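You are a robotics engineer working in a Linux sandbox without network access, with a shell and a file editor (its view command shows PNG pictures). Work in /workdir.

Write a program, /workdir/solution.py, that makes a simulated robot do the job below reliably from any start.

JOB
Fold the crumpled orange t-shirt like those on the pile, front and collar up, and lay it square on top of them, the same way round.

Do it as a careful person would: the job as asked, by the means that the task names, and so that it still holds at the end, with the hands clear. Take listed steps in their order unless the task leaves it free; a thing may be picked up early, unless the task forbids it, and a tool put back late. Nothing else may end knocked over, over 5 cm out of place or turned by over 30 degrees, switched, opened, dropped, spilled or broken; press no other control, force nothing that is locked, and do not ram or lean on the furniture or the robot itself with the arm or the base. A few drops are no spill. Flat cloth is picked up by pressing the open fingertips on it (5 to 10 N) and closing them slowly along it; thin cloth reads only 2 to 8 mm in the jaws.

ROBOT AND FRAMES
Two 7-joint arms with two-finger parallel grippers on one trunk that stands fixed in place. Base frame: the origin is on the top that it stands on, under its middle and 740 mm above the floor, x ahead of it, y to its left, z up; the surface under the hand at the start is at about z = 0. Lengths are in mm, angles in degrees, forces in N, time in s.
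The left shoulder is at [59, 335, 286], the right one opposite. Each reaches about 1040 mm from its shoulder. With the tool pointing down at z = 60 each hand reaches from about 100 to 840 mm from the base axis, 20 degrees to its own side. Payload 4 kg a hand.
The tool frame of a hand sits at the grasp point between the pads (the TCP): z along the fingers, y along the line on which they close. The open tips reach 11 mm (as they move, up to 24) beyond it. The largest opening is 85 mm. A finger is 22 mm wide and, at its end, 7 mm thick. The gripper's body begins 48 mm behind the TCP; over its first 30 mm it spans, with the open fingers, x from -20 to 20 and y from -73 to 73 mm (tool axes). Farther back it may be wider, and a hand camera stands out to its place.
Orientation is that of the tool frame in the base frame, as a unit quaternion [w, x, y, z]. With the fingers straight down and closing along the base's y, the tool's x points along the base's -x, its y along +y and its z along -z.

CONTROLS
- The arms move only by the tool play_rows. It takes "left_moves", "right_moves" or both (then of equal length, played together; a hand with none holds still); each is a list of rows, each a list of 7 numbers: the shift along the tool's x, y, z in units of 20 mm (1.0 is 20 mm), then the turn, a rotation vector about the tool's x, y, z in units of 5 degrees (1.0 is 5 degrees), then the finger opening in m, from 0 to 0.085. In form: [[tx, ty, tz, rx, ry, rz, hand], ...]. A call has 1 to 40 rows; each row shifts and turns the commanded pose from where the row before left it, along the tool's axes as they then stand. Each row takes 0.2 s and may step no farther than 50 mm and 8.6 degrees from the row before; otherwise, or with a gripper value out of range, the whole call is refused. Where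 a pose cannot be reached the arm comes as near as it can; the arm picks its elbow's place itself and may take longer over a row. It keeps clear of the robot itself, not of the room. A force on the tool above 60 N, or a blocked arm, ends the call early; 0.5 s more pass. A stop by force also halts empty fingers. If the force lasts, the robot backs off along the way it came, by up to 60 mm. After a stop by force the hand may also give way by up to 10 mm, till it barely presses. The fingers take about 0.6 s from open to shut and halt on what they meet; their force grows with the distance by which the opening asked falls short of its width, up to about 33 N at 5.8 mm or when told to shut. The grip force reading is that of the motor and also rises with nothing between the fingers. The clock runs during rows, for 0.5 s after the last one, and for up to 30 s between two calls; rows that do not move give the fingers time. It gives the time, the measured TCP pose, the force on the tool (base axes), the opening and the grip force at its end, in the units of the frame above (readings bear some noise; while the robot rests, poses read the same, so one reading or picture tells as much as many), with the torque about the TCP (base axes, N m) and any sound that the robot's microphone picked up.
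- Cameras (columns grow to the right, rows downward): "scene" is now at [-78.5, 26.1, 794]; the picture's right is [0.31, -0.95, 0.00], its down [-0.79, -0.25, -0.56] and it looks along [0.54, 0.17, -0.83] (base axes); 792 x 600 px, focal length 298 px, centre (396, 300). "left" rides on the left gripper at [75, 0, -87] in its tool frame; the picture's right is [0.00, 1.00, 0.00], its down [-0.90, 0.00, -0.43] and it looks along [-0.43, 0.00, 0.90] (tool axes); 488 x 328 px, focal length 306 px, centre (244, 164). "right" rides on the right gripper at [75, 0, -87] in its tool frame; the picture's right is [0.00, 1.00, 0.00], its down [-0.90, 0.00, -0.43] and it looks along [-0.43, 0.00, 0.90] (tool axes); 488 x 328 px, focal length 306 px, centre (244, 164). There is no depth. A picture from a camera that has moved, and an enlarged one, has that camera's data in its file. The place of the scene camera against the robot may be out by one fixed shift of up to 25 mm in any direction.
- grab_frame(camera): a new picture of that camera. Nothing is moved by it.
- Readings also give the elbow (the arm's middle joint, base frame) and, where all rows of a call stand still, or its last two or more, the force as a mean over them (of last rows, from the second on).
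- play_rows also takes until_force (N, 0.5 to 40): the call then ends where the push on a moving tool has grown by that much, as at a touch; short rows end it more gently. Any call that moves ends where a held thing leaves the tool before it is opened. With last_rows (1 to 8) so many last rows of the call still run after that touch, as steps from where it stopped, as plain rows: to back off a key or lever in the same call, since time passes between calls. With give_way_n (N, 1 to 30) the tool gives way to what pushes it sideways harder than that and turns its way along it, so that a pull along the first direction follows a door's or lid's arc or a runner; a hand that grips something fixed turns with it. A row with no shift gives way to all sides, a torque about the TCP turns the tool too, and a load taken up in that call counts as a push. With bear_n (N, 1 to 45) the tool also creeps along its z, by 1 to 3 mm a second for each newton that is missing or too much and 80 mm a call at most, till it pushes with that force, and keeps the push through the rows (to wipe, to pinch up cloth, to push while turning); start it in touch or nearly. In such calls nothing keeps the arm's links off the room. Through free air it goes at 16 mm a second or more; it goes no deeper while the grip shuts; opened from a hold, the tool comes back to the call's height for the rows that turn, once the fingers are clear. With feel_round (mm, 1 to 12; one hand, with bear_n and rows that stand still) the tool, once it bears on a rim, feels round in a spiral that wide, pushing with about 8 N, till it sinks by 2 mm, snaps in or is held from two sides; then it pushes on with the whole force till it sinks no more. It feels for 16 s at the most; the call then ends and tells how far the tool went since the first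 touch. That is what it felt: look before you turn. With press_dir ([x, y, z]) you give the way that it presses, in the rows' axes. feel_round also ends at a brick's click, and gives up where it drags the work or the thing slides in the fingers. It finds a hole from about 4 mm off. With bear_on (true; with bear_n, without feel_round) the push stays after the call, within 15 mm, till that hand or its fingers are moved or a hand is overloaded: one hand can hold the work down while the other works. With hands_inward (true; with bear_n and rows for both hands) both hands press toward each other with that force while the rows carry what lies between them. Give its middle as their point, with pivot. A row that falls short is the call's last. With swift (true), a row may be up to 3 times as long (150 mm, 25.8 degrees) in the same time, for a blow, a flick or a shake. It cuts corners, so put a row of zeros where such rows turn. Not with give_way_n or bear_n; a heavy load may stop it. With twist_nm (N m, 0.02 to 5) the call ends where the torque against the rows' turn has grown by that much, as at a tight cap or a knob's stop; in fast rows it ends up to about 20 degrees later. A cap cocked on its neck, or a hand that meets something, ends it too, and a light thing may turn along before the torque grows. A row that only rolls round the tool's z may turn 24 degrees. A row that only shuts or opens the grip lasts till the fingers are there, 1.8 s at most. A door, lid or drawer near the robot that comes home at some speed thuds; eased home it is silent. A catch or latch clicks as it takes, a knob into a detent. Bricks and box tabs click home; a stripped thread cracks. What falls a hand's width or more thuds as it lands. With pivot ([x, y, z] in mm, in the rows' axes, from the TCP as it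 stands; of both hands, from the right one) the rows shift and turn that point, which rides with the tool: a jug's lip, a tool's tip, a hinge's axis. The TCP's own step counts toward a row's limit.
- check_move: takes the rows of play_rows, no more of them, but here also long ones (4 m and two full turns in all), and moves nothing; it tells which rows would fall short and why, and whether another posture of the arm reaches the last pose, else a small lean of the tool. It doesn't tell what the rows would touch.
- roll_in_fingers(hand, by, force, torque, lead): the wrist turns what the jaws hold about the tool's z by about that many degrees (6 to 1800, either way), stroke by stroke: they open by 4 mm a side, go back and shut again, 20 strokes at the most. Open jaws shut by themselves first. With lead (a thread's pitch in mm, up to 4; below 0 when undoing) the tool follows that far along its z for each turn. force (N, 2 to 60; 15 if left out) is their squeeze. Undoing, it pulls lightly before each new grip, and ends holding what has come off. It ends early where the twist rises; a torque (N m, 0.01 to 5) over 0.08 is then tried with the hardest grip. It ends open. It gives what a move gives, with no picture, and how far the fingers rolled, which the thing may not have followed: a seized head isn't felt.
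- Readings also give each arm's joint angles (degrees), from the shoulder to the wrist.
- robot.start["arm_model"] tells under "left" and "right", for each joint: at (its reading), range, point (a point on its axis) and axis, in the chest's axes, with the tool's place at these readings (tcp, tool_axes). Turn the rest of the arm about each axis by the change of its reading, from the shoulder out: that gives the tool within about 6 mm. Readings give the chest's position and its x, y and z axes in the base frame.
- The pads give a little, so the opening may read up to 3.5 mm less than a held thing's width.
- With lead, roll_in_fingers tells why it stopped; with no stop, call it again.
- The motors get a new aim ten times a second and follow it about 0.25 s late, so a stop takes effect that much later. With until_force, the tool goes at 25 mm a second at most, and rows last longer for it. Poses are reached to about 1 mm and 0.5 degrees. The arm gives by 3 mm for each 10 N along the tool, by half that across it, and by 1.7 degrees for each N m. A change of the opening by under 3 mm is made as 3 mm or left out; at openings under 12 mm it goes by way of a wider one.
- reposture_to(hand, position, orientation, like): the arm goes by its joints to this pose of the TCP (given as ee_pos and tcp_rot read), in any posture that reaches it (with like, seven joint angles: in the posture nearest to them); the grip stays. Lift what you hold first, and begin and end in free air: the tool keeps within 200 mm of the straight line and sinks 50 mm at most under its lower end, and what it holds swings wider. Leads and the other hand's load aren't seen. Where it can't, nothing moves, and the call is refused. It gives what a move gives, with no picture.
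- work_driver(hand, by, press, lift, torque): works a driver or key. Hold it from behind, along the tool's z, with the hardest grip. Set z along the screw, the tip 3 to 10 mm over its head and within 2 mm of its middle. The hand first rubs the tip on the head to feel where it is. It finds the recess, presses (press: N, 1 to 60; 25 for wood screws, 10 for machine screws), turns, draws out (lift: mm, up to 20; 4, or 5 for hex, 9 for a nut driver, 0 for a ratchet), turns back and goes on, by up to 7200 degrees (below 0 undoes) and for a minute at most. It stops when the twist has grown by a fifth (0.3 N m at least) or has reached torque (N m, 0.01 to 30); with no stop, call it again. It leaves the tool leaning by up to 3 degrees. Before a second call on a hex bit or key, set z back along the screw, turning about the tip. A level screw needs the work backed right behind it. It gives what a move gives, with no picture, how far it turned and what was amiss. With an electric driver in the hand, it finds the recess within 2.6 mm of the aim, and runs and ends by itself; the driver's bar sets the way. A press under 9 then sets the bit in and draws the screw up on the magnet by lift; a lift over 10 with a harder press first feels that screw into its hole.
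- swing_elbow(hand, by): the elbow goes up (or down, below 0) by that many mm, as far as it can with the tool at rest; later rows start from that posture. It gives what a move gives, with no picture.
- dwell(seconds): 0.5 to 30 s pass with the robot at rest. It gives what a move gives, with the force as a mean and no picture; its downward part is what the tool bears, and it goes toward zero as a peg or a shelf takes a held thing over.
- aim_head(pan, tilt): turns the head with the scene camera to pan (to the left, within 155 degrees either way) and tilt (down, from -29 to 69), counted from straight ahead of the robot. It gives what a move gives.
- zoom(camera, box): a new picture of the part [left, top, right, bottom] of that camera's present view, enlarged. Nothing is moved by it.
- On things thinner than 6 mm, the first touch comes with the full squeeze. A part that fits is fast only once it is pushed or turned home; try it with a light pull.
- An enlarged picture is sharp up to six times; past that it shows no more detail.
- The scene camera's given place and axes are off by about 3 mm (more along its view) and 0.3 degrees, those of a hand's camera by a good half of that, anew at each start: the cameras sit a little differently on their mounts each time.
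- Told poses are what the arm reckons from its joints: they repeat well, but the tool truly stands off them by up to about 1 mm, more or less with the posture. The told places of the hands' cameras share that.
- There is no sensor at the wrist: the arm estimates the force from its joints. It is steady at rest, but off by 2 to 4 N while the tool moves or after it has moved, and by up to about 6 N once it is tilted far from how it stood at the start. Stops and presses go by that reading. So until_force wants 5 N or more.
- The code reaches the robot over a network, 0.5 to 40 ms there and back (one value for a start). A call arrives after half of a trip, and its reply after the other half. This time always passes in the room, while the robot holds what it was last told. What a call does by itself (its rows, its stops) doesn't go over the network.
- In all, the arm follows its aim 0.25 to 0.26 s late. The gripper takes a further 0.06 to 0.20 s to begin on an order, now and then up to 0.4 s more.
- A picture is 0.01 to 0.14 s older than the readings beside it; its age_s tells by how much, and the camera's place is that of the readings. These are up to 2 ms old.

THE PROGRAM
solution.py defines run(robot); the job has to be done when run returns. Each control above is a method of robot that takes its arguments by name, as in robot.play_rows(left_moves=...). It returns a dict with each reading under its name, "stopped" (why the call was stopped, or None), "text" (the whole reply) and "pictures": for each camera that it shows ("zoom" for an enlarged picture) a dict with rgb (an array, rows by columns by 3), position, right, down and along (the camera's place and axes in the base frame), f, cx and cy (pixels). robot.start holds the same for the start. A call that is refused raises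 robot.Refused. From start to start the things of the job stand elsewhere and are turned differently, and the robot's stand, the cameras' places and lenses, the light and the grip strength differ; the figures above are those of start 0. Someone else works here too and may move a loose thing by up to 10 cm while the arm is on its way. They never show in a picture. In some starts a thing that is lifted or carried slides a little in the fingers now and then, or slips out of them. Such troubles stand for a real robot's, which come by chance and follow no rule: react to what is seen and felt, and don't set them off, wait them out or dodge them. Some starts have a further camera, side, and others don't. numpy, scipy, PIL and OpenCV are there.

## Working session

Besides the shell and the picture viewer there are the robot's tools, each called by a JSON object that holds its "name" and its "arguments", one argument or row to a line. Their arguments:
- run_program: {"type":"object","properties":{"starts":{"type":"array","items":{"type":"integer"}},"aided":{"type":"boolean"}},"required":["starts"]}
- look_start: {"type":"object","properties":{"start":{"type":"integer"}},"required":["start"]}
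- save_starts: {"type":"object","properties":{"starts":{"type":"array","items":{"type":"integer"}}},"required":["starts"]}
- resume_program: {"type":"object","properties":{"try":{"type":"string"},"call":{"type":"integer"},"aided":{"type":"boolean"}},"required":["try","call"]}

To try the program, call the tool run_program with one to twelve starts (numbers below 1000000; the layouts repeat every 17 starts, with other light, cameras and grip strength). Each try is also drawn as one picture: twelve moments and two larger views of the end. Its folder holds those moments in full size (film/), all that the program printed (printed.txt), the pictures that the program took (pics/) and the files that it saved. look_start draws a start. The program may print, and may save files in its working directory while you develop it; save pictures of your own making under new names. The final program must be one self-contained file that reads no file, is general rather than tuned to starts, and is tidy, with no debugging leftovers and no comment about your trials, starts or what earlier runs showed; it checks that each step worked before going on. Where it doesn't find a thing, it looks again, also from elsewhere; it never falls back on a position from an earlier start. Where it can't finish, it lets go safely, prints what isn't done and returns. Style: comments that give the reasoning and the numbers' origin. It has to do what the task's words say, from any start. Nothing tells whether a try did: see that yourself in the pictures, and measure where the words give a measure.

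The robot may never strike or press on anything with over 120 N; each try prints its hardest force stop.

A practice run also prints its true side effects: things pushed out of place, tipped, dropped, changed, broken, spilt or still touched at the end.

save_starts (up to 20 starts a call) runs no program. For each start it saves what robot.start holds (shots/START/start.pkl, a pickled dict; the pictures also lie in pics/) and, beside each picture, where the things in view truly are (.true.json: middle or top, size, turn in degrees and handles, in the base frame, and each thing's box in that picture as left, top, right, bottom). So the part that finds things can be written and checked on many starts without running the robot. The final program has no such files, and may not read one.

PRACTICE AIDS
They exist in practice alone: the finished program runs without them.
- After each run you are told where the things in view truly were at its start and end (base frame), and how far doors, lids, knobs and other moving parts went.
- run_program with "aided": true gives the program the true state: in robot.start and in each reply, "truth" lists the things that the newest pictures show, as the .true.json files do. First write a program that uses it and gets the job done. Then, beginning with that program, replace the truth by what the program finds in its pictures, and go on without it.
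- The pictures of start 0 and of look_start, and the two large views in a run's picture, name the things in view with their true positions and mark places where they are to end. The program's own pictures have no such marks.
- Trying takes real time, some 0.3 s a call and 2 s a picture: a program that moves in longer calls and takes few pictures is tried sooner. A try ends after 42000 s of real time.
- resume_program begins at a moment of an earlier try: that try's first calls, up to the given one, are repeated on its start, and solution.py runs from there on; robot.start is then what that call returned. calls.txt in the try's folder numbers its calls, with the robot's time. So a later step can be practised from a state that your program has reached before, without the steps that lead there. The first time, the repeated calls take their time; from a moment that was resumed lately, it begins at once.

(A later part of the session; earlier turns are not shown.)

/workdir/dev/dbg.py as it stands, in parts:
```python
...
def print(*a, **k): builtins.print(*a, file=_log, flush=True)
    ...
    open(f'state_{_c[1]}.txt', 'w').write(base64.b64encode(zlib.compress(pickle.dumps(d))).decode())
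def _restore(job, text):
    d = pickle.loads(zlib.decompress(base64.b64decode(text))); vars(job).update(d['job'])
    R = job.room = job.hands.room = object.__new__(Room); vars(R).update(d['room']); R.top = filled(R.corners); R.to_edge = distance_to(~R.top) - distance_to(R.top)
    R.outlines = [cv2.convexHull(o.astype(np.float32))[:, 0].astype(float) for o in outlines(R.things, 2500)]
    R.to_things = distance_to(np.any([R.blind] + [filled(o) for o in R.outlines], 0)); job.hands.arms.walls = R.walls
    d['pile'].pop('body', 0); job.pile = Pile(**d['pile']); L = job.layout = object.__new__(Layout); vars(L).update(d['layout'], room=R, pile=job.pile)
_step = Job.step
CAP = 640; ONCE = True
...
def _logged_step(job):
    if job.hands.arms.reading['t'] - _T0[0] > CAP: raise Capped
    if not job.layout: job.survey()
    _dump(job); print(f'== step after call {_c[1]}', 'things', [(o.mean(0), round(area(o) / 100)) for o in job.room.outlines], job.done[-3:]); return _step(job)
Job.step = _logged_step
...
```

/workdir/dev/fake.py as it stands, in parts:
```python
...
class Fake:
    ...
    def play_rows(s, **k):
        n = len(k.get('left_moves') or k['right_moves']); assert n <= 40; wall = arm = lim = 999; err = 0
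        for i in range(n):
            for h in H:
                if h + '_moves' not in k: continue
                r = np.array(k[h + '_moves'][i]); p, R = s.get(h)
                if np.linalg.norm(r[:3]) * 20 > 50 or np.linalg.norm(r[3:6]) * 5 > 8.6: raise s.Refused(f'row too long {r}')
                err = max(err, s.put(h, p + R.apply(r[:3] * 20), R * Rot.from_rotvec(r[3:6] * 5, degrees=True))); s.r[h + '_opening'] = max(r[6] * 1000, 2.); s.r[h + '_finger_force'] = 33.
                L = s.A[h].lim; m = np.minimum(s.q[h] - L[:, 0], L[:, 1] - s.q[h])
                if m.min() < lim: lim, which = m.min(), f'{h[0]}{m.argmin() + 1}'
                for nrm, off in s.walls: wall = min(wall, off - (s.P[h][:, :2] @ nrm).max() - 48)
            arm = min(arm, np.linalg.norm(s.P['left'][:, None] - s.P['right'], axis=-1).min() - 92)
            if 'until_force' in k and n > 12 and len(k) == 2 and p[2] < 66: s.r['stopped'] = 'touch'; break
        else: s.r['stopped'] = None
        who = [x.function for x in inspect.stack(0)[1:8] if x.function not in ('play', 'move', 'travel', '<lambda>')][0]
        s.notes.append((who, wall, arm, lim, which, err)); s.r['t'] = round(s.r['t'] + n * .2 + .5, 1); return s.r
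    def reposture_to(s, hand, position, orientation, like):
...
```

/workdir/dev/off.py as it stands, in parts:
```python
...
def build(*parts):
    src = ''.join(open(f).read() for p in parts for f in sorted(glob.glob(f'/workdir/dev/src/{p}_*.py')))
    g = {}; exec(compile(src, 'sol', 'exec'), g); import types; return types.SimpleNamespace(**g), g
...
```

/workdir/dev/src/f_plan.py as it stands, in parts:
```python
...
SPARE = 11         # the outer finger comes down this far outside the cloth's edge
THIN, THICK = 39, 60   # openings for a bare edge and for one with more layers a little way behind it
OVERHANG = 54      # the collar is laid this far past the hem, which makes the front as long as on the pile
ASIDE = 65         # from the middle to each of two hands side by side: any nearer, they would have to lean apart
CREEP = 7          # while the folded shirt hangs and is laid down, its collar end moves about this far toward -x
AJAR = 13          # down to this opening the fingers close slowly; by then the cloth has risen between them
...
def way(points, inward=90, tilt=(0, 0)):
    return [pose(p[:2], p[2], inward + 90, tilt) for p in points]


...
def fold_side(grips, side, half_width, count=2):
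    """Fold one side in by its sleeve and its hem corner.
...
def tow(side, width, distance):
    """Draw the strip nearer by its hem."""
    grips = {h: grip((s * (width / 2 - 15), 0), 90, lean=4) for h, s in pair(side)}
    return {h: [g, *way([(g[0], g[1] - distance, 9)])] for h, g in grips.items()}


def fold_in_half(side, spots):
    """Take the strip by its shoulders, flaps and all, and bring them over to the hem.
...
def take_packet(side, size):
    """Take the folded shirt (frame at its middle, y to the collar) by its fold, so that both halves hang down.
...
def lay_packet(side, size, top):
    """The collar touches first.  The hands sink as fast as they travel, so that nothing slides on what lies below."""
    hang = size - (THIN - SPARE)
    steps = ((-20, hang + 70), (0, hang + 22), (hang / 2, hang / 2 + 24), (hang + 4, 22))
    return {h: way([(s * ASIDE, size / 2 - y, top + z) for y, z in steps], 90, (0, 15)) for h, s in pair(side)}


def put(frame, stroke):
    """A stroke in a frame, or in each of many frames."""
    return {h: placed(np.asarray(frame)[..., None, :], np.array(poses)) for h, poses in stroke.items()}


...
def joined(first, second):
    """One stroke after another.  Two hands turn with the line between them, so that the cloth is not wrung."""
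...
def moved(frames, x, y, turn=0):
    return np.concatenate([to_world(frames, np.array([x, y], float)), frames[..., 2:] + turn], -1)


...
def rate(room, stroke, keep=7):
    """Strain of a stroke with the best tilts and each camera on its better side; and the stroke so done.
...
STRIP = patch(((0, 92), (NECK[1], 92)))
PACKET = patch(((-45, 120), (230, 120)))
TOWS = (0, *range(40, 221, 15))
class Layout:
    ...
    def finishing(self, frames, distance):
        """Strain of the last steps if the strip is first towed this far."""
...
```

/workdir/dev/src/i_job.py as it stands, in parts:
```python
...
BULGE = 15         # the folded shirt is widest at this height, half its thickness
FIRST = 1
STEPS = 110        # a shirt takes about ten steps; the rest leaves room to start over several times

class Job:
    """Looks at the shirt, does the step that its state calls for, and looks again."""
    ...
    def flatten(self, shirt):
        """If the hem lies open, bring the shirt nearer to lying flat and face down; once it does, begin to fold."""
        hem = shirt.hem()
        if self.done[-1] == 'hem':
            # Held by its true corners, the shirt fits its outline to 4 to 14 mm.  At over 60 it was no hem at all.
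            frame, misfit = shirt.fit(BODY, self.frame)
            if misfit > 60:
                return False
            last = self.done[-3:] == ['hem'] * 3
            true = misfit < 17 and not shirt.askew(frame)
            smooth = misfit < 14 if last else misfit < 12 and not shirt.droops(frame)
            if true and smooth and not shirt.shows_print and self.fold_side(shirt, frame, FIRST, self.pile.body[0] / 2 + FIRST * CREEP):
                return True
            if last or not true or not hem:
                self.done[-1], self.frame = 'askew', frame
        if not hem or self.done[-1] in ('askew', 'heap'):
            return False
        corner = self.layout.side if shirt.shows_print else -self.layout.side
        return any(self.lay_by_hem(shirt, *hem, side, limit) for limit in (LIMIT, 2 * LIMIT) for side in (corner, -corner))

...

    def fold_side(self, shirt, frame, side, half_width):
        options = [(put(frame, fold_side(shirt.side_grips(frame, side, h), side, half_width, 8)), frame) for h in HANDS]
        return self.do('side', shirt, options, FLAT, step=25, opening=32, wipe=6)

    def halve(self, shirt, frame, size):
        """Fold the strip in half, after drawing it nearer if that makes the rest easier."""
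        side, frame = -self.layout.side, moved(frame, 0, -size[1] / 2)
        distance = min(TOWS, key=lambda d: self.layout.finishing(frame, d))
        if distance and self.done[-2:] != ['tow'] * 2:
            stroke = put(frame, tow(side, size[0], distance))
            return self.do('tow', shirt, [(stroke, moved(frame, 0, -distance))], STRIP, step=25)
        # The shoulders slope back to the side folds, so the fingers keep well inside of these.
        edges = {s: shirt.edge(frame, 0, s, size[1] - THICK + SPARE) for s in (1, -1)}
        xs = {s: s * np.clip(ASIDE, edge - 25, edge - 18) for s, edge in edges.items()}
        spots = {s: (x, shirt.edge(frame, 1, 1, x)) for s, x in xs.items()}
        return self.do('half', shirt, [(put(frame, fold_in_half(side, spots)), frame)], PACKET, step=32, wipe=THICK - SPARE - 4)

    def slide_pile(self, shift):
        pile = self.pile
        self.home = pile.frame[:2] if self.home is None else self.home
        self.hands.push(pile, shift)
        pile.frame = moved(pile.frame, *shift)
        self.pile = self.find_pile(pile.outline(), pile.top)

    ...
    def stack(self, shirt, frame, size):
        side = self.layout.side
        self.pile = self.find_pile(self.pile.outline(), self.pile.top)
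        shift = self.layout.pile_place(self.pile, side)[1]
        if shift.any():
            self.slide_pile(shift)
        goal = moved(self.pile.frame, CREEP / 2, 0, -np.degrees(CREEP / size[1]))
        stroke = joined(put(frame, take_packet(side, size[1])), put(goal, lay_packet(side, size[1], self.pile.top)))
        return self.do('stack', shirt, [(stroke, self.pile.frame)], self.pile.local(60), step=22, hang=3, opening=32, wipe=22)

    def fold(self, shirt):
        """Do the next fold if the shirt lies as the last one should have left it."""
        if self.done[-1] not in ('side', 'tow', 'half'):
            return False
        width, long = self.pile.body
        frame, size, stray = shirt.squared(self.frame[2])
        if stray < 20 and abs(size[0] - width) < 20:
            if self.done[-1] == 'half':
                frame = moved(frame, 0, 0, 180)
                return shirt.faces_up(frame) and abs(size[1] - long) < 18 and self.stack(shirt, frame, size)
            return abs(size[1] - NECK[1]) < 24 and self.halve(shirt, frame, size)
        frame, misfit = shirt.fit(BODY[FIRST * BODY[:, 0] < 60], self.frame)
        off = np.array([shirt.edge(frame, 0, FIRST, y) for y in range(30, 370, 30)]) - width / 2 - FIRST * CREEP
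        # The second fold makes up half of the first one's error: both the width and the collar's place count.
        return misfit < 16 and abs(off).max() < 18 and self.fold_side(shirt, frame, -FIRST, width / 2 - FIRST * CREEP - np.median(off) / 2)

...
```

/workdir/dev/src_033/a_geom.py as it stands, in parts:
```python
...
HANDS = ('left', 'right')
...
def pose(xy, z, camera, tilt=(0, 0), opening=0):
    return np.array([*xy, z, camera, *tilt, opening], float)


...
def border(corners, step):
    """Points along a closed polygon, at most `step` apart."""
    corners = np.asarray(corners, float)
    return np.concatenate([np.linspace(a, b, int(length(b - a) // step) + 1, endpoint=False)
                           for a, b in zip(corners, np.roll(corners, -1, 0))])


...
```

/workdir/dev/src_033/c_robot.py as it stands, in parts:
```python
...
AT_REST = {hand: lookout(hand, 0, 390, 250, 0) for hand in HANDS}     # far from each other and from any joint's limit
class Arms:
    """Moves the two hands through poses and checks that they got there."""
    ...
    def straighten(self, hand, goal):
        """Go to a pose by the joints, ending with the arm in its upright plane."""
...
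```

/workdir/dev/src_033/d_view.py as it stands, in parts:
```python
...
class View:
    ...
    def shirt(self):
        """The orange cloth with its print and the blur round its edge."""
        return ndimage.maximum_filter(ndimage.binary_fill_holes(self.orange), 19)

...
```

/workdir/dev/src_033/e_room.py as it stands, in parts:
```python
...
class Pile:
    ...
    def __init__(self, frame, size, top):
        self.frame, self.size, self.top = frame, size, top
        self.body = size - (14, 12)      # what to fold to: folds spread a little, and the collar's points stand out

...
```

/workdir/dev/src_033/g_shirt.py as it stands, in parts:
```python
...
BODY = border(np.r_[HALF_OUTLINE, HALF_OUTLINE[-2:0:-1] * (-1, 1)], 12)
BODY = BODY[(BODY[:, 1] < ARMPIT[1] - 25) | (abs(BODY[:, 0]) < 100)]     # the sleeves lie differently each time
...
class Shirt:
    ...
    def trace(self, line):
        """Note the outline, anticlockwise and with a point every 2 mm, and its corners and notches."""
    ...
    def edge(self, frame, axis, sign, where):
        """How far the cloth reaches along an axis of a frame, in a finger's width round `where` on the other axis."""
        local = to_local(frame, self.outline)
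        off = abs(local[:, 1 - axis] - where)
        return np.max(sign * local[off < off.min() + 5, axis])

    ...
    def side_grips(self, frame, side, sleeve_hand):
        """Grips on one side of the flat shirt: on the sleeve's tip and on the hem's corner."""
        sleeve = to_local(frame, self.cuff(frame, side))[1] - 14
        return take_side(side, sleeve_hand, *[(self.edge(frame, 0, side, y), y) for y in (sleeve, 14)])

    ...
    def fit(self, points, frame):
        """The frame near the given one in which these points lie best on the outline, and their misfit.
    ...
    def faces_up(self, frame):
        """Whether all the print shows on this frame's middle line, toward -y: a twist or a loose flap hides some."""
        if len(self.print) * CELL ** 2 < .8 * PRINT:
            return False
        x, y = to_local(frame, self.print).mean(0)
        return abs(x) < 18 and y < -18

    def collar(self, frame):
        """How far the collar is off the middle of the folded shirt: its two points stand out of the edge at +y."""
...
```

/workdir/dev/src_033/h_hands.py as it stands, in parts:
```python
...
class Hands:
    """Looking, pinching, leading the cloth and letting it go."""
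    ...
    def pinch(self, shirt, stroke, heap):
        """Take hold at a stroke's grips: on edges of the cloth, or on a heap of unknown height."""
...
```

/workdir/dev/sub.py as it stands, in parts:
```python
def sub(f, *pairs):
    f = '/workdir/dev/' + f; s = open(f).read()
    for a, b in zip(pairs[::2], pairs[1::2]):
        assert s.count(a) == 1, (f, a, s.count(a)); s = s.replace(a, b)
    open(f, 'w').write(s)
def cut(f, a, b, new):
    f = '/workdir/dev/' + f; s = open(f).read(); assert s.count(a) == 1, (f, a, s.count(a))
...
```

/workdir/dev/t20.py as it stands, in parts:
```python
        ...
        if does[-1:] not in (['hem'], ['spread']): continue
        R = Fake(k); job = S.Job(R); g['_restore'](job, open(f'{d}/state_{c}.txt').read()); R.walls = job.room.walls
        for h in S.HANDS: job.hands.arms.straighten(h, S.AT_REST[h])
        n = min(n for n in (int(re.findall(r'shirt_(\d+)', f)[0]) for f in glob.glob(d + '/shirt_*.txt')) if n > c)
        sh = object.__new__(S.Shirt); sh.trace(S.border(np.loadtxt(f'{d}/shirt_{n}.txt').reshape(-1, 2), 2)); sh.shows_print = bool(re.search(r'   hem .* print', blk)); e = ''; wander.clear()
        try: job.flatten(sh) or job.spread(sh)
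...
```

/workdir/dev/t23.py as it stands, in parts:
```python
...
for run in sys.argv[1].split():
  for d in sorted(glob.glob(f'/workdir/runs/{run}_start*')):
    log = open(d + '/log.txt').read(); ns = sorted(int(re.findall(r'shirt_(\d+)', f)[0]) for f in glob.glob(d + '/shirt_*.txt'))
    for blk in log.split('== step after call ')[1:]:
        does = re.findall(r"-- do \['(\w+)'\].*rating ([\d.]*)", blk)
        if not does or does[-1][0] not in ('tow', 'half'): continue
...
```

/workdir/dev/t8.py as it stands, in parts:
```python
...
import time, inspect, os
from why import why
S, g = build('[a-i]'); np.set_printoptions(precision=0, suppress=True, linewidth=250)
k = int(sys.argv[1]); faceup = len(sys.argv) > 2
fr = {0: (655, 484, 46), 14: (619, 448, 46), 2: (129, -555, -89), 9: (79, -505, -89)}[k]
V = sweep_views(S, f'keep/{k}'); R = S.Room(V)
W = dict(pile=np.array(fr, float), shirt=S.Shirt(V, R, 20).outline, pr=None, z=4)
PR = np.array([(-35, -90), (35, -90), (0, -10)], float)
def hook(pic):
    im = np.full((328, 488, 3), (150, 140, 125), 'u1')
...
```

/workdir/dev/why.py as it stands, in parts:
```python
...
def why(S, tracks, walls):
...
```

```bash
cd /workdir/dev; cat src/a_geom.py src/d_view.py; sed -n '1,/^class Pile/p' src/e_room.py
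```

```text
"""Fold a crumpled t-shirt with two arms and lay it square on its pile.

Lengths are in mm and angles in degrees, in the robot's base frame.
"""
from contextlib import suppress
from itertools import product

import cv2
import numpy as np
from scipy import ndimage
from scipy.spatial.transform import Rotation

HANDS = ('left', 'right')
OTHER = {'left': 'right', 'right': 'left'}


class Trouble(Exception):
    """A step did not work; the caller lets go, looks again and starts over."""


# ---------------------------------------------------------------- geometry
# A frame is (x, y, turn) on the table.  A pose is seven numbers: the point
# between the fingertips (3), the bearing in which the hand camera stands out,
# the tilt of the fingers from straight down (a vector, 2) and the opening.

def unit(angle):
    return np.stack([np.cos(np.radians(angle)), np.sin(np.radians(angle))], -1)


def bearing(v):
    return np.degrees(np.arctan2(v[..., 1], v[..., 0]))


def wrap(angle, period=360):
    return (angle + period / 2) % period - period / 2


def length(v):
    return np.sqrt(dot(v, v))


def dot(a, b):
    return np.einsum('...i,...i->...', a, b)


def at(xy, z):
    xy = np.asarray(xy, float)
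    return np.concatenate([xy, np.broadcast_to(z, xy.shape[:-1])[..., None]], -1)


def turned(v, angle):
    v, (c, s) = np.asarray(v, float), np.moveaxis(unit(angle), -1, 0)
    return np.stack([c * v[..., 0] - s * v[..., 1], s * v[..., 0] + c * v[..., 1]], -1)


def to_world(frame, xy):
    return frame[..., :2] + turned(xy, frame[..., 2])


def to_local(frame, xy):
    return turned(xy - frame[..., :2], -frame[..., 2])


def pose(xy, z, camera, tilt=(0, 0), opening=0):
    return np.array([*xy, z, camera, *tilt, opening], float)


def placed(frame, local):
    """Poses given in a frame, as poses in the base frame."""
    xy = to_world(frame, local[..., :2])
    out = np.array(np.broadcast_to(local, xy.shape[:-1] + (7,)))
    out[..., :2], out[..., 4:6] = xy, turned(local[..., 4:6], frame[..., 2])
    out[..., 3] += frame[..., 2]
    return out


def changed(old, shift=(0, 0), z=None, opening=None):
    new = old.copy()
    new[:2] += shift
    new[2] = old[2] if z is None else z
    new[6] = old[6] if opening is None else opening
    return new


def grid(*axes):
    return np.stack(np.meshgrid(*axes, indexing='ij'), -1).reshape(-1, len(axes)).astype(float)


def border(corners, step):
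    """Points along a closed polygon, at most `step` apart."""
    corners = np.asarray(corners, float)
    return np.concatenate([np.linspace(a, b, int(length(b - a) // step) + 1, endpoint=False)
                           for a, b in zip(corners, np.roll(corners, -1, 0))])


def box(half_x, y0, y1):
    return np.array([(-half_x, y0), (half_x, y0), (half_x, y1), (-half_x, y1)], float)


# ------------------------------------------------------------------- views
# All seeing is done with the hand cameras, whose places are known best.  Their
# pictures are mapped onto a plan of the table: row = y, column = x.
CELL, PLAN_ORIGIN, PLAN_SIZE = 2., np.array([-600., -1200]), (900, 1200)
# Picture axes in the tool frame: right, down, along.
CAMERA_AXES = np.array([[0, 1, 0], [-.9017, 0, -.4323], [-.4323, 0, .9017]])
FIELD = np.array([.77, .51])       # slopes of the picture's edges, less a small margin


def cells_to_mm(cells):
    return PLAN_ORIGIN + CELL * np.asarray(cells, float)


def look_up(plan, xy):
    """Values of a plan at points; those outside it get the value at its rim."""
    column, row = np.moveaxis(np.clip(np.rint((xy - PLAN_ORIGIN) / CELL), 0, np.array(PLAN_SIZE) - 1).astype(int), -1, 0)
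    return plan[row, column]


def filled(polygon):
    plan = np.zeros(PLAN_SIZE[::-1], np.uint8)
    return cv2.fillPoly(plan, [np.rint((polygon - PLAN_ORIGIN) / CELL).astype(np.int32)], 1) > 0


def distance_to(mask):
    return CELL * np.minimum(cv2.distanceTransform((~mask).astype(np.uint8), cv2.DIST_L2, 5), 1000)


def opened(mask, width):
    """A mask without its parts that are narrower than this."""
    return cv2.morphologyEx(mask.astype(np.uint8), cv2.MORPH_OPEN, np.ones([int(width / CELL) | 1] * 2)) > 0


def outlines(mask, least):
    """Outer outlines of the patches of at least this area, largest first."""
    found = cv2.findContours(mask.astype(np.uint8), cv2.RETR_EXTERNAL, cv2.CHAIN_APPROX_NONE)[0]
    found = sorted(found, key=cv2.contourArea, reverse=True)
    return [cells_to_mm(c[:, 0]) for c in found if cv2.contourArea(c) * CELL ** 2 >= least]


def area(outline):
    return cv2.contourArea(outline.astype(np.float32))


def covering(hand, poses):
    """Centres and radii of balls that cover an arm; the first seven are its upper arm."""
    balls = posture(hand, poses)[0]
    chain = np.concatenate([np.broadcast_to(SHOULDER[hand], balls[..., :1, :].shape), balls[..., :9, :]], -2)
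    _, y, z = tool_axes(poses)
    links = [chain[..., i // 2, :] / 2 + chain[..., (i + 1) // 2, :] / 2 for i in range(19)]
    fingers = [poses[..., :3] - back * z + side * (poses[..., 6:] / 2 + 5) * y for back in (8, 30, 52) for side in (-1, 1)]
    return np.concatenate([np.stack(links + fingers, -2), balls[..., 9:FINGERS, :]], -2), np.array([62] * 19 + [18] * 6 + [38] * 4)


def blocked(eye, rays, centres, radii):
    """Which lines of sight meet a ball."""
    centres = centres - eye[..., None, :]
    grazing = np.sqrt(np.maximum(dot(centres, centres) - radii ** 2, 0))
    return (rays / length(rays)[..., None] @ np.swapaxes(centres, -1, -2) > grazing[..., None, :]).any(-1)


def unhidden(hand, poses, eye, axes, rays):
    """Which lines of sight of a hand's camera miss its fingers, its arm and the robot's posts."""
    slopes = rays @ np.swapaxes(axes, -1, -2)
    across, down = np.moveaxis(slopes[..., :2] / np.maximum(slopes[..., 2:], 1e-3), -1, 0)
    # The fingers rise from the lower edge of the picture; their tips are 125 mm from the lens.
    opening = poses[..., 6:]
    beside = abs(across) - opening / 2 / 125 + .01
    hidden = (down > .125 - (OPEN - opening) / 1200) & (beside > 0) & (beside < .08 + down)
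    posts = np.array([(x, y, z, radius + 12) for x, y, radius, top in POSTS for z in range(0, top, 35)], float)
    centres, radii = covering(hand, poses)
    return ~(hidden | blocked(eye, rays, posts[:, :3], posts[:, 3]) | blocked(eye, rays, centres[..., :7, :], radii[:7]))


def sights(hand, poses, points):
    """The camera's place at these poses, its rays to the points, and which of them it shows."""
    tcp, tool = tool_frame(poses)
    eye, axes = tcp + tool @ CAMERA_AT, CAMERA_AXES @ np.swapaxes(tool, -1, -2)
    rays = points - eye[..., None, :]
    slopes = rays @ np.swapaxes(axes, -1, -2)
    return eye, rays, (abs(slopes[..., :2]) < FIELD * slopes[..., 2:]).all(-1) & unhidden(hand, poses, eye, axes, rays)


def vantages(hand, centre):
    """Poses all over the hand's reach from which its camera looks at a point of the table."""
    turn, radius, z, roll = grid((-75, -45, -22, 0, 22, 45, 75), range(200, 701, 70), range(250, 571, 80), range(-135, 136, 45)).T
    course = np.clip(heading(hand, centre) + turn, *{'left': (-70, 115), 'right': (-115, 70)}[hand])    # in front of the posts
    poses = np.c_[around(hand, course, radius), z, course + roll, np.zeros((len(z), 2)), np.full(len(z), OPEN)]
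    for _ in range(3):
        tcp, tool = tool_frame(poses)
        eye = tcp + tool @ CAMERA_AT
        away = centre - eye[:, :2]
        # The camera looks 26 degrees toward the fingers; the free part of its picture is 5 degrees above that.
        poses[:, 4:6] = unit(bearing(away)) * np.degrees(np.arctan2(length(away), eye[:, 2]))[:, None] + 21 * unit(poses[:, 3])
    return poses[length(poses[:, 4:6]) < 62]


class View:
    """A picture of a hand camera, without the parts that show the robot itself."""

    def __init__(self, picture, hand, poses):
        self.eye, self.focal = np.array(picture['position'], float), picture['f']
        self.axes = np.array([picture[k] for k in ('right', 'down', 'along')], float)
        # Pixel indices name pixel centres, half a pixel in from the picture's own coordinates.
        self.centre = np.array([picture['cx'], picture['cy']]) - .5
        self.colour = cv2.GaussianBlur(picture['rgb'].astype(np.float32), (0, 0), .8) + 1
        height, width = self.colour.shape[:2]
        rays = at(grid(range(2, width, 4), range(2, height, 4)) - self.centre, self.focal) @ self.axes
        clear = (unhidden(hand, poses[hand], self.eye, self.axes, rays)
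                 & ~blocked(self.eye, rays, *covering(OTHER[hand], poses[OTHER[hand]])))
        clear = clear.reshape(len(range(2, width, 4)), -1).T
        self.valid = cv2.resize(clear.astype(np.float32), (width, height)) > .9
        red, green, blue = np.moveaxis(self.colour, -1, 0)
        # Ratios of the channels hold in light and shade, but not from one light or camera to the next.  The
        # cloth has 27 to 45 % as much blue as red and the table 2.2 times that, so the limit is set between them.
        warm = self.valid & (red > 25) & (green > .42 * red) & (green < .9 * red)
        sure = (blue / red)[warm & (blue < .48 * red)]
        self.orange = warm & (blue < red * (min(1.45 * np.median(sure), .61) if len(sure) > 600 else .48))

    def plan(self, image, height=0):
        """An image of this view on the plan, taken to lie at that height; 0 where it is not seen."""
        steps = np.stack([(CELL, 0, 0), (0, CELL, 0), at(PLAN_ORIGIN, height) - self.eye], 1)
        lens = np.array([[self.focal, 0, self.centre[0]], [0, self.focal, self.centre[1]], [0, 0, 1]])
        return cv2.warpPerspective(image.astype(np.float32), lens @ self.axes @ steps, PLAN_SIZE,
                                   flags=cv2.INTER_LINEAR | cv2.WARP_INVERSE_MAP)

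    def sample(self, image, points):
        """Values of an image at points in the room, and whether the view shows these."""
        slopes = (points - self.eye) @ self.axes.T
        where = (self.centre + self.focal * slopes[:, :2] / np.maximum(slopes[:, 2:], 1)).astype(np.float32)[None]
        values, shown = (cv2.remap(i.astype(np.float32), where, None, cv2.INTER_LINEAR)[0] for i in (image, self.valid))
        return values, shown > .99

    def ground(self):
        """The point of the table's plane behind each pixel."""
        rays = at(np.moveaxis(np.indices(self.valid.shape)[::-1], 0, -1) - self.centre, self.focal) @ self.axes
        return self.eye[:2] - rays[..., :2] * self.eye[2] / np.minimum(rays[..., 2:], -1)

    def shirt(self):
        """The orange cloth with its print and the blur round its edge."""
        return ndimage.maximum_filter(ndimage.binary_fill_holes(self.orange), 19)

    def seen(self, height=0):
        return self.plan(self.valid, height) > .99


# -------------------------------------------------------------------- room

def blend(views, image_of, height=0):
    """Mean of an image over the views on the plan, and where any of them sees."""
    total, count = 0, 0
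    for view in views:
        seen = view.seen(height)
        total, count = total + (view.plan(image_of(view), height).T * seen.T).T, count + seen
    return (total.T / np.maximum(count, 1).T).T, count > 0


def find_table(views):
    """The table's four edges as (outward normal, offset), and those of them that are walls.

    An edge lies in the table's plane, so it falls on the same line in all views,
    and it is darker on its outer side: the floor, or the shadow in the seam to a
    wall.  Beyond a seam it gets bright again, and that tells the walls.
    """
    slope, count = 0, 0
    for view in views:
        shade = cv2.GaussianBlur(view.plan(np.log(view.colour.sum(-1))), (0, 0), 1.5)
        seen = cv2.erode(view.seen().astype(np.uint8), np.ones((11, 11)))
        slope, count = slope + np.stack(np.gradient(shade)[::-1], -1) * seen[..., None], count + seen
    darker = -slope / np.maximum(count, 1)[..., None] / CELL
    rows, columns = np.nonzero(length(darker) > .008)       # 0.8 % a mm: above stains and soft shadows
    points, normals = cells_to_mm(np.c_[columns, rows]), bearing(darker[rows, columns])
    feet = np.array(POSTS, float)[:3, :2]

    def line(angle):
        offsets = points[abs(wrap(normals - angle)) < 12] @ unit(angle)
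        votes, bins = np.histogram(offsets, np.arange((feet @ unit(angle)).max() + 35, 1500, 4))
        votes = np.convolve(votes, (1, 2, 1), 'same')
        return votes.max(), bins[votes.argmax()] + 2

    turn = max(np.arange(0, 90, .5), key=lambda a: sum(line(a + side)[0] for side in (0, 90, 180, 270)))
    edges = [(unit(turn + side), line(turn + side)[1]) for side in (0, 90, 180, 270)]
    corners = np.array([n * d + m * e for (n, d), (m, e) in zip(edges, edges[1:] + edges[:1])])
    light, seen = blend(views, lambda view: view.colour.sum(-1))
    walls = []
    for (normal, offset), a, b in zip(edges, np.roll(corners, 1, 0), corners):
        spots = np.linspace(a, b, 60)[:, None] + np.array([4, 8, 12, 60])[:, None] * normal
        values = look_up(light, spots)[look_up(seen, spots).all(1)]
        if len(values) > 10 and np.median(values[:, :3].min(1) / values[:, 3]) < .85:
            walls.append((normal, offset + 8))
    return corners, walls


def rectangle(outline, near):
    """Frame at the centre of the least rectangle round an outline, turned least from `near`; its size."""
    centre, _, angle = cv2.minAreaRect(outline.astype(np.float32))
    frame = np.array([*centre, near + wrap(angle - near, 90)])
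    return frame, np.ptp(to_local(frame, outline), axis=0)


class Pile:
```

```bash
cd /workdir/dev; python3 - <<'EOF'
from sub import *
sub('src/i_job.py', 'FIRST = 1\n', '',
"""            if true and smooth and not shirt.shows_print and self.fold_side(shirt, frame, FIRST, self.pile.body[0] / 2 + FIRST * CREEP):
""", """            strip = moved(frame, np.clip(shirt.collar(frame), -10, 10) + CREEP, 0)
            if true and smooth and not shirt.shows_print and self.fold_side(shirt, strip, 1):
""",
"""    def fold_side(self, shirt, frame, side, half_width):
        options = [(put(frame, fold_side(shirt.side_grips(frame, side, h), side, half_width, 8)), frame) for h in HANDS]
""", """    def fold_side(self, shirt, frame, side):
        \"\"\"Fold one side in; the frame's y axis is to be the middle line of the strip that is left.\"\"\"
        half_width = self.pile.body[0] / 2
        options = [(put(frame, fold_side(shirt.side_grips(frame, side, h), side, half_width, 8)), frame) for h in HANDS]
""",
"""        goal = moved(self.pile.frame, CREEP / 2, 0, -np.degrees(CREEP / size[1]))
        stroke = joined(put(frame, take_packet(side, size[1])), put(goal, lay_packet(side, size[1], self.pile.top)))
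""", """        stroke = joined(put(frame, take_packet(side, size[1])), put(self.pile.frame, lay_packet(side, size[1], self.pile.top)))
""",
"if stray < 20 and abs(size[0] - width) < 20:", "if stray < 24 and abs(size[0] - width) < 20:",
"""        frame, misfit = shirt.fit(BODY[FIRST * BODY[:, 0] < 60], self.frame)
        off = np.array([shirt.edge(frame, 0, FIRST, y) for y in range(30, 370, 30)]) - width / 2 - FIRST * CREEP
""", """        misfit = shirt.fit(BODY[BODY[:, 0] < 60], self.frame)[1]
        off = np.array([shirt.edge(self.frame, 0, 1, y) for y in range(30, 370, 30)]) - width / 2
""",
"self.fold_side(shirt, frame, -FIRST, width / 2 - FIRST * CREEP - np.median(off) / 2)", "self.fold_side(shirt, moved(self.frame, np.median(off) / 2, 0), -1)")
cut('src/i_job.py', '    def halve(self', '    def slide_pile', '''    def tow(self, shirt, frame, width):
        """Draw the strip nearer if that makes the rest easier."""
        distance = min(TOWS, key=lambda d: self.layout.finishing(frame, d))
        option = put(frame, tow(-self.layout.side, width, distance)), moved(frame, 0, -distance)
        return distance > 0 and self.done[-2:] != ['tow'] * 2 and self.do('tow', shirt, [option], STRIP, step=25)

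    def halve(self, shirt, frame, size):
        """Fold the strip in half.  It is towed a second time only if there is no other way."""
        frame = moved(frame, 0, -size[1] / 2)
        if self.done[-1] != 'tow' and self.tow(shirt, frame, size[0]):
            return True
        # The shoulders slope back to the side folds, so the fingers keep well inside of these.
        edges = {s: shirt.edge(frame, 0, s, size[1] - THICK + SPARE) for s in (1, -1)}
        xs = {s: s * np.clip(ASIDE, edge - 22, edge - 17) for s, edge in edges.items()}
        stroke = put(frame, fold_in_half(-self.layout.side, {s: (x, shirt.edge(frame, 1, 1, x)) for s, x in xs.items()}))
        return self.do('half', shirt, [(stroke, frame)], PACKET, step=32, wipe=THICK - SPARE - 4) or self.tow(shirt, frame, size[0])

''')
sub('src/g_shirt.py', 'return abs(x) < 18 and y < -18', 'return abs(x) < 24 and y < -18')
sub('src/e_room.py', 'self.body = size - (14, 12)      #', 'self.body = size - 11            #')
sub('src/f_plan.py', 'OVERHANG = 54', 'OVERHANG = 60',
"CREEP = 7          # while the folded shirt hangs and is laid down, its collar end moves about this far toward -x",
"CREEP = 10         # while the folded shirt hangs its flaps loosen, and the collar moves this far toward the first side fold",
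'''    """The collar touches first.  The hands sink as fast as they travel, so that nothing slides on what lies below."""
''', '''    """The collar touches first.  The hands sink as fast as they travel, so that it is drawn along by no more than 5 mm."""
''', "size / 2 - y, top + z)", "size / 2 + 5 - y, top + z)")
EOF
cat > t24.py <<'EOF'
"""t24.py runs: replay strip states on the kinematic robot"""
from off import *
from fake import Fake
import zlib, base64, pickle, os
S, g = build('[a-i]'); np.set_printoptions(precision=0, suppress=True, linewidth=250)
dbg = open('dbg.py').read(); g.update(zlib=zlib, base64=base64, pickle=pickle); exec(dbg[dbg.index('def _restore'):dbg.index('_step = Job')], g)
S.Hands.aim = lambda self, hand, grip, shirt: grip
do = S.Job.do; said = []
def pf(job, name, shirt, options, *a, **k): said.append((name, round(float(min(S.rate(job.room, o)[0] for o, _ in options)), 1))); return do(job, name, shirt, options, *a, **k)
S.Job.do = pf
for run in sys.argv[1].split():
  for d in sorted(glob.glob(f'/workdir/runs/{run}_start*')):
    k = int(d.split('start')[1]) % 17
    for blk in open(d + '/log.txt').read().split('== step after call ')[1:]:
        c = int(blk.split()[0]); done = re.findall(r"'(\w+)'", blk.split('\n')[0]); does = re.findall(r"-- do \['(\w+)'\]", blk)
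        if done[-2:] != ['side', 'tow'] and not (done[-1] == 'side' and does[-1:] == ['half']): continue
        R = Fake(k); job = S.Job(R); g['_restore'](job, open(f'{d}/state_{c}.txt').read()); R.walls = job.room.walls
        for h in S.HANDS: job.hands.arms.straighten(h, S.AT_REST[h])
        n = min(n for n in (int(re.findall(r'shirt_(\d+)', f)[0]) for f in glob.glob(d + '/shirt_*.txt')) if n > c)
        sh = object.__new__(S.Shirt); sh.trace(S.border(np.loadtxt(f'{d}/shirt_{n}.txt').reshape(-1, 2), 2)); sh.shows_print = False; e = ''; said.clear()
        try: job.fold(sh)
        except S.Trouble as t: e = t
        N = [x for x in R.notes if x[0] in ('pinch', 'carry', 'lead', 'release', 'stretch')]
        m = [min(x[i] for x in N) for i in (1, 2, 3)] if N else []; err = max(x[5] for x in N) if N else 0
        print(d[-12:], c, does[-1:], said, 'wall, arm, lim', np.array(m), 'err', round(err), *R.q.values(), e, flush=True)
EOF
python3 t24.py "031 033"
```

```text
031_start153 160 ['half'] [('half', 6.9)] wall, arm, lim [196.  82.   6.] err 0 [ 70.  32. -21. 106.   4.  40. -58.] [ 13.  20.  -6. 136. -18.  47. -36.] 
031_start154 133 ['half'] [('half', 5.4)] wall, arm, lim [195.  84.   9.] err 0 [ 84.  33.  -7.  98.   5.  51. -57.] [ 25.  20.  -0. 132. -13.  50. -50.] 
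031_start155 114 ['half'] [('half', 1.6)] wall, arm, lim [79. 49. 16.] err 0 [ 27.  19.   1. 125.  -1.  36. 144.] [ 44.  57.   1.  49. -13.  74. -48.] 
031_start156 179 ['half'] [('half', 5.8)] wall, arm, lim [193.  73.   1.] err 0 [ 86.  32.  -3. 101.   3.  42. -62.] [ 11.  14.  -6. 139. -17.  41. -33.] 
031_start157 133 ['half'] [('half', 5.3)] wall, arm, lim [204.  67.   3.] err 0 [ 87.  34.  -1.  96.   2.  53. -60.] [ 12.  15.  -9. 138. -17.  41. -36.] 
031_start158 217 ['half'] [('half', 6.4)] wall, arm, lim [201.  75.   7.] err 0 [ 86.  35.  -4.  95.   3.  53. -59.] [ 12.  20.  -6. 135. -17.  47. -35.] 
031_start162 164 ['half'] [('half', 3.9)] wall, arm, lim [92. 34. 12.] err 0 [ 21.  17.   3. 129.  -5.  42. 154.] [ 49.  55.  -1.  54. -11.  70. -56.] 
031_start164 202 ['half'] [('half', 2.9)] wall, arm, lim [131.  33.  15.] err 0 [ 31.  18.   7. 126.  -4.  36. 148.] [ 47.  51.   2.  63.  -8.  61. -57.] 
031_start166 151 ['half'] [('half', 5.2)] wall, arm, lim [197.  86.   7.] err 0 [ 86.  34.  -5.  97.   4.  51. -59.] [ 13.  20.  -4. 134. -17.  48. -36.] 
031_start167 131 ['half'] [('half', 7.6)] wall, arm, lim [191.  72.   0.] err 3 [ 58.  29. -26. 116. -10.  34. -29.] [  9.  19. -12. 142. -30.  41. -37.] 
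031_start168 161 ['half'] [('half', 7.3)] wall, arm, lim [195.  70.   5.] err 0 [ 90.  31.   2. 102.  -1.  41. -57.] [ -2.  21. -10. 137. -21.  46. -20.] 
031_start169 162 ['half'] [('half', 6.8)] wall, arm, lim [198.  70.   4.] err 0 [ 86.  34.  -5.  96.   4.  52. -60.] [  0.  21. -10. 138. -23.  45. -23.] 
033_start159 118 ['half'] [('half', 5.6)] wall, arm, lim [201.  70.   8.] err 0 [ 85.  31.  -3. 103.   3.  41. -60.] [ 11.  21.  -6. 134. -17.  48. -33.] 
033_start159 250 ['half'] [('half', 7.1)] wall, arm, lim [185.  71.   2.] err 0 [ 80.  30. -11. 106.   8.  39. -59.] [  2.  20.  -9. 140. -24.  44. -26.] 
033_start160 141 ['half'] [('half', 5.9)] wall, arm, lim [197.  74.   3.] err 0 [ 88.  31.   1. 104.  -1.  40. -51.] [  0.  20.  -8. 139. -23.  46. -23.] 
033_start161 128 ['tow'] [('half', 7.6)] wall, arm, lim [205.  69.   4.] err 0 [ 80.  31.  -4. 104.  -8.  41. -47.] [ -0.  21. -12. 138. -23.  45. -22.] 
033_start161 271 ['half'] [('half', 6.7)] wall, arm, lim [198.  74.   6.] err 0 [ 87.  34.  -4.  97.   3.  52. -58.] [ 13.  19.  -5. 136. -18.  47. -37.] 
033_start163 150 ['half'] [('half', 7.8)] wall, arm, lim [190.  73.   1.] err 0 [ 68.  34. -23. 102.   6.  48. -52.] [  6.  19.  -7. 141. -27.  44. -29.] 
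033_start165 146 ['half'] [('half', 7.5)] wall, arm, lim [198.  71.   2.] err 0 [ 84.  34.  -8.  98.   6.  51. -60.] [  1.  20. -10. 139. -24.  44. -26.] 
033_start165 287 ['tow'] [('half', 7.1)] wall, arm, lim [200.  71.   8.] err 0 [ 86.  31.  -3. 102.   3.  41. -61.] [ 22.  21.  -3. 132. -11.  50. -45.] 
033_start170 248 ['half'] [('half', 15.3)] wall, arm, lim [] err 0 [-0. 14.  0. 99. -0. 67.  0.] [-0. 14.  0. 99. -0. 67.  0.] no free way for the hands
033_start171 152 ['tow'] [('half', 7.2)] wall, arm, lim [198.  70.   4.] err 0 [ 87.  36.  -3.  94.   3.  53. -61.] [ -1.  21. -10. 138. -22.  45. -21.] 
033_start172 128 ['half'] [('half', 1.6)] wall, arm, lim [102.  48.  12.] err 0 [ 27.  17.   0. 129.  -0.  34. 144.] [ 46.  55.   0.  53. -12.  72. -48.] 
033_start179 140 ['half'] [('half', 1.9)] wall, arm, lim [128.  37.   5.] err 0 [ 20.  14.  -3. 135.  -4.  39. 154.] [ 54.  53.  -0.  59. -12.  67. -52.] 
033_start181 204 ['half'] [('half', 1.2)] wall, arm, lim [98. 43. 15.] err 0 [ 27.  19.   1. 126.  -1.  36. 145.] [ 45.  55.   2.  54. -13.  71. -49.] 
033_start184 128 ['half'] [('half', 9.1)] wall, arm, lim [200.  78.   1.] err 0 [ 80.  33.  -8. 101.  -5.  49. -49.] [  4.  20. -10. 141. -26.  43. -26.] 
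033_start186 171 ['tow'] [('half', 7.5)] wall, arm, lim [195.  65.   4.] err 0 [ 88.  36.  -1.  93.   2.  54. -59.] [ -0.  21.  -9. 138. -23.  45. -20.] 
```

```bash
cd /workdir/dev; cat why.py; sed -e "s/if done\[-2:\] != /if not d.endswith(sys.argv[2]) or done[-2:] != /" -e "s/ and not (done\[-1\] == 'side' and does\[-1:\] == \['half'\])//" t24.py > t25.py; python3 - <<'EOF'
s = open('/workdir/dev/t25.py').read()
s = s.replace("for run in sys.argv", """from why import why
plan = S.Arms.plan
def pl(self, *a, **kw):
    r = plan(self, *a, **kw); print('plan', round(r[1], 1), why(S, {h: r[0].get(h, self.pose[h]) for h in S.HANDS}, self.walls) if 5 < r[1] < 60 else ''); return r
S.Arms.plan = pl; pinch = S.Hands.pinch
def pn(self, shirt, stroke, heap): print(stroke); return pinch(self, shirt, stroke, heap)
S.Hands.pinch = pn
for run in sys.argv""")
open('/workdir/dev/t25.py', 'w').write(s)
EOF
python3 t25.py 033 170 | cut -c1-330 | head -30;  python3 t25.py 033 163 | cut -c1-330 | head -40
```

```text
import numpy as np
def why(S, tracks, walls):
    out = []
    B = {h: S.strain_of(h, np.atleast_2d(t), walls) for h, t in tracks.items()}
    for h, t in tracks.items():
        t = np.atleast_2d(t); i = B[h][1].argmax(); p = t[i]
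        balls, s0, (fore, bends) = S.posture(h, p); x, y, z = S.tool_axes(p); line = balls[5] - S.SHOULDER[h]
        roll = np.degrees(np.arctan2(fore @ y, fore @ x))
        wall = min([(off - balls[:, :2] @ n - S.BALLS - S.STRAY).min() for n, off in walls] + [999])
        out.append(f"{h} row {i}/{len(t)} {p} strain {B[h][1][i]:.1f} (joints {s0:.1f}) reach {S.length(line):.0f} radius {S.length(line[:2]):.0f} bends {bends} roll {roll:.0f} up {z[2]-fore[2]:.2f} wall {wall:.0f}")
    if len(tracks) == 2:
        c = S.crowding(B['left'][0], B['right'][0]); out.append(f'crowd {c.max():.1f} at {c.argmax()}')
    return '\n      '.join(out)
{'left': array([[333., 225.,   2., 321.,  -1.,  -6.,  60.],
       [220.,  90., 165., 321.,   8.,  -6.,   0.],
       [ 87., -74.,  26., 321.,   8.,  -6.,   0.]]), 'right': array([[ 422.,  147.,    2.,  501.,  -28.,   16.,   60.],
       [ 315.,   12.,  165.,  501.,   -8.,    6.,    0.],
       [ 182., -151.,   26.,  501.,   -8.,    6.,    0.]])}
plan 20.5 left row 4/19 [426. 304. 210. -10.  -0.  -2.  78.] strain 0.0 (joints 0.0) reach 443 radius 368 bends [ 14. 108.  59.] roll -9 up -0.48 wall 185
      right row 0/19 [ 461. -309.  242.    7.   -1.    1.   84.] strain 0.0 (joints 0.0) reach 495 radius 410 bends [17. 97. 68.] roll 6 up -0.60 wall 654
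      crowd 20.5 at 18
plan 20.5 left row 8/19 [321. 296. 237. -19. -16.  -3.  73.] strain 0.1 (joints 0.0) reach 440 radius 353 bends [ 11. 108.  78.] roll -17 up -0.48 wall 179
      right row 0/19 [ 444. -312.  252.    8.   -1.    1.   84.] strain 0.0 (joints 0.0) reach 487 radius 393 bends [14. 99. 69.] roll 6 up -0.61 wall 650
      crowd 20.5 at 18
plan 20.5 left row 0/19 [457. 324. 242.  -2.  -0.  -0.  84.] strain 0.0 (joints 0.0) reach 485 radius 398 bends [15. 99. 66.] roll -2 up -0.59 wall 187
      right row 0/19 [ 475. -307.  242.    8.   -1.    1.   84.] strain 0.0 (joints 0.0) reach 506 radius 424 bends [19. 94. 69.] roll 5 up -0.61 wall 657
      crowd 20.5 at 18
plan 20.5 left row 0/23 [432. 310. 219.  -8.  -0.  -1.  80.] strain 0.0 (joints 0.0) reach 452 radius 373 bends [ 14. 106.  61.] roll -6 up -0.51 wall 184
      right row 0/23 [ 450. -330.  250.   -0.    0.    0.   85.] strain 0.0 (joints 0.0) reach 483 radius 390 bends [14. 99. 67.] roll -0 up -0.61 wall 651
      crowd 20.5 at 22
plan 20.5 left row 3/25 [319. 288. 216. -23. -15.  -3.  70.] strain 0.1 (joints 0.0) reach 422 radius 345 bends [ 11. 112.  72.] roll -21 up -0.42 wall 180
      right row 0/25 [ 450. -330.  250.   -0.    0.    0.   85.] strain 0.0 (joints 0.0) reach 483 radius 390 bends [14. 99. 67.] roll -0 up -0.61 wall 651
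      crowd 20.5 at 24
plan 20.5 left row 0/24 [474. 308. 220.  -8.  -0.  -1.  80.] strain 0.0 (joints 0.0) reach 488 radius 415 bends [19. 98. 63.] roll -6 up -0.55 wall 193
      right row 0/24 [ 450. -330.  250.   -0.    0.    0.   85.] strain 0.0 (joints 0.0) reach 483 radius 390 bends [14. 99. 67.] roll -0 up -0.61 wall 651
      crowd 20.5 at 23
plan 20.5 left row 20/24 [397. 279. 165. -22.   2.  -3.  71.] strain 0.0 (joints 0.0) reach 387 radius 329 bends [ 13. 119.  47.] roll -19 up -0.34 wall 184
      right row 0/24 [ 461. -308.  242.    8.   -2.    1.   84.] strain 0.0 (joints 0.0) reach 495 radius 410 bends [17. 97. 68.] roll 6 up -0.60 wall 655
      crowd 20.5 at 23
plan 20.5 left row 21/25 [318. 286. 212. -24. -13.  -4.  70.] strain 0.2 (joints 0.0) reach 413 radius 334 bends [ 10. 114.  70.] roll -22 up -0.42 wall 178
      right row 0/25 [ 444. -311.  252.    8.   -2.    1.   84.] strain 0.0 (joints 0.0) reach 487 radius 393 bends [14. 98. 69.] roll 6 up -0.61 wall 650
      crowd 20.5 at 24
plan 20.5 left row 0/26 [450. 330. 250.   0.   0.   0.  85.] strain 0.0 (joints 0.0) reach 483 radius 390 bends [14. 99. 67.] roll 0 up -0.61 wall 184
{'left': array([[341., 229.,   2., 320.,  -6.,  -1.,  60.],
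       [231., 100., 165., 320.,   8.,  -6.,   0.],
       [ 96., -63.,  26., 320.,   8.,  -6.,   0.]]), 'right': array([[ 441.,  145.,    2.,  320.,  -20.,   10.,   60.],
       [ 334.,   14.,  165.,  320.,    0.,    0.,    0.],
       [ 200., -148.,   26.,  320.,    0.,    0.,    0.]])}
plan 1.7 
plan 2.6 
033_start163 150 ['half'] [('half', 7.8)] wall, arm, lim [190.  73.   1.] err 0 [ 68.  34. -23. 102.   6.  48. -52.] [  6.  19.  -7. 141. -27.  44. -29.] 
```

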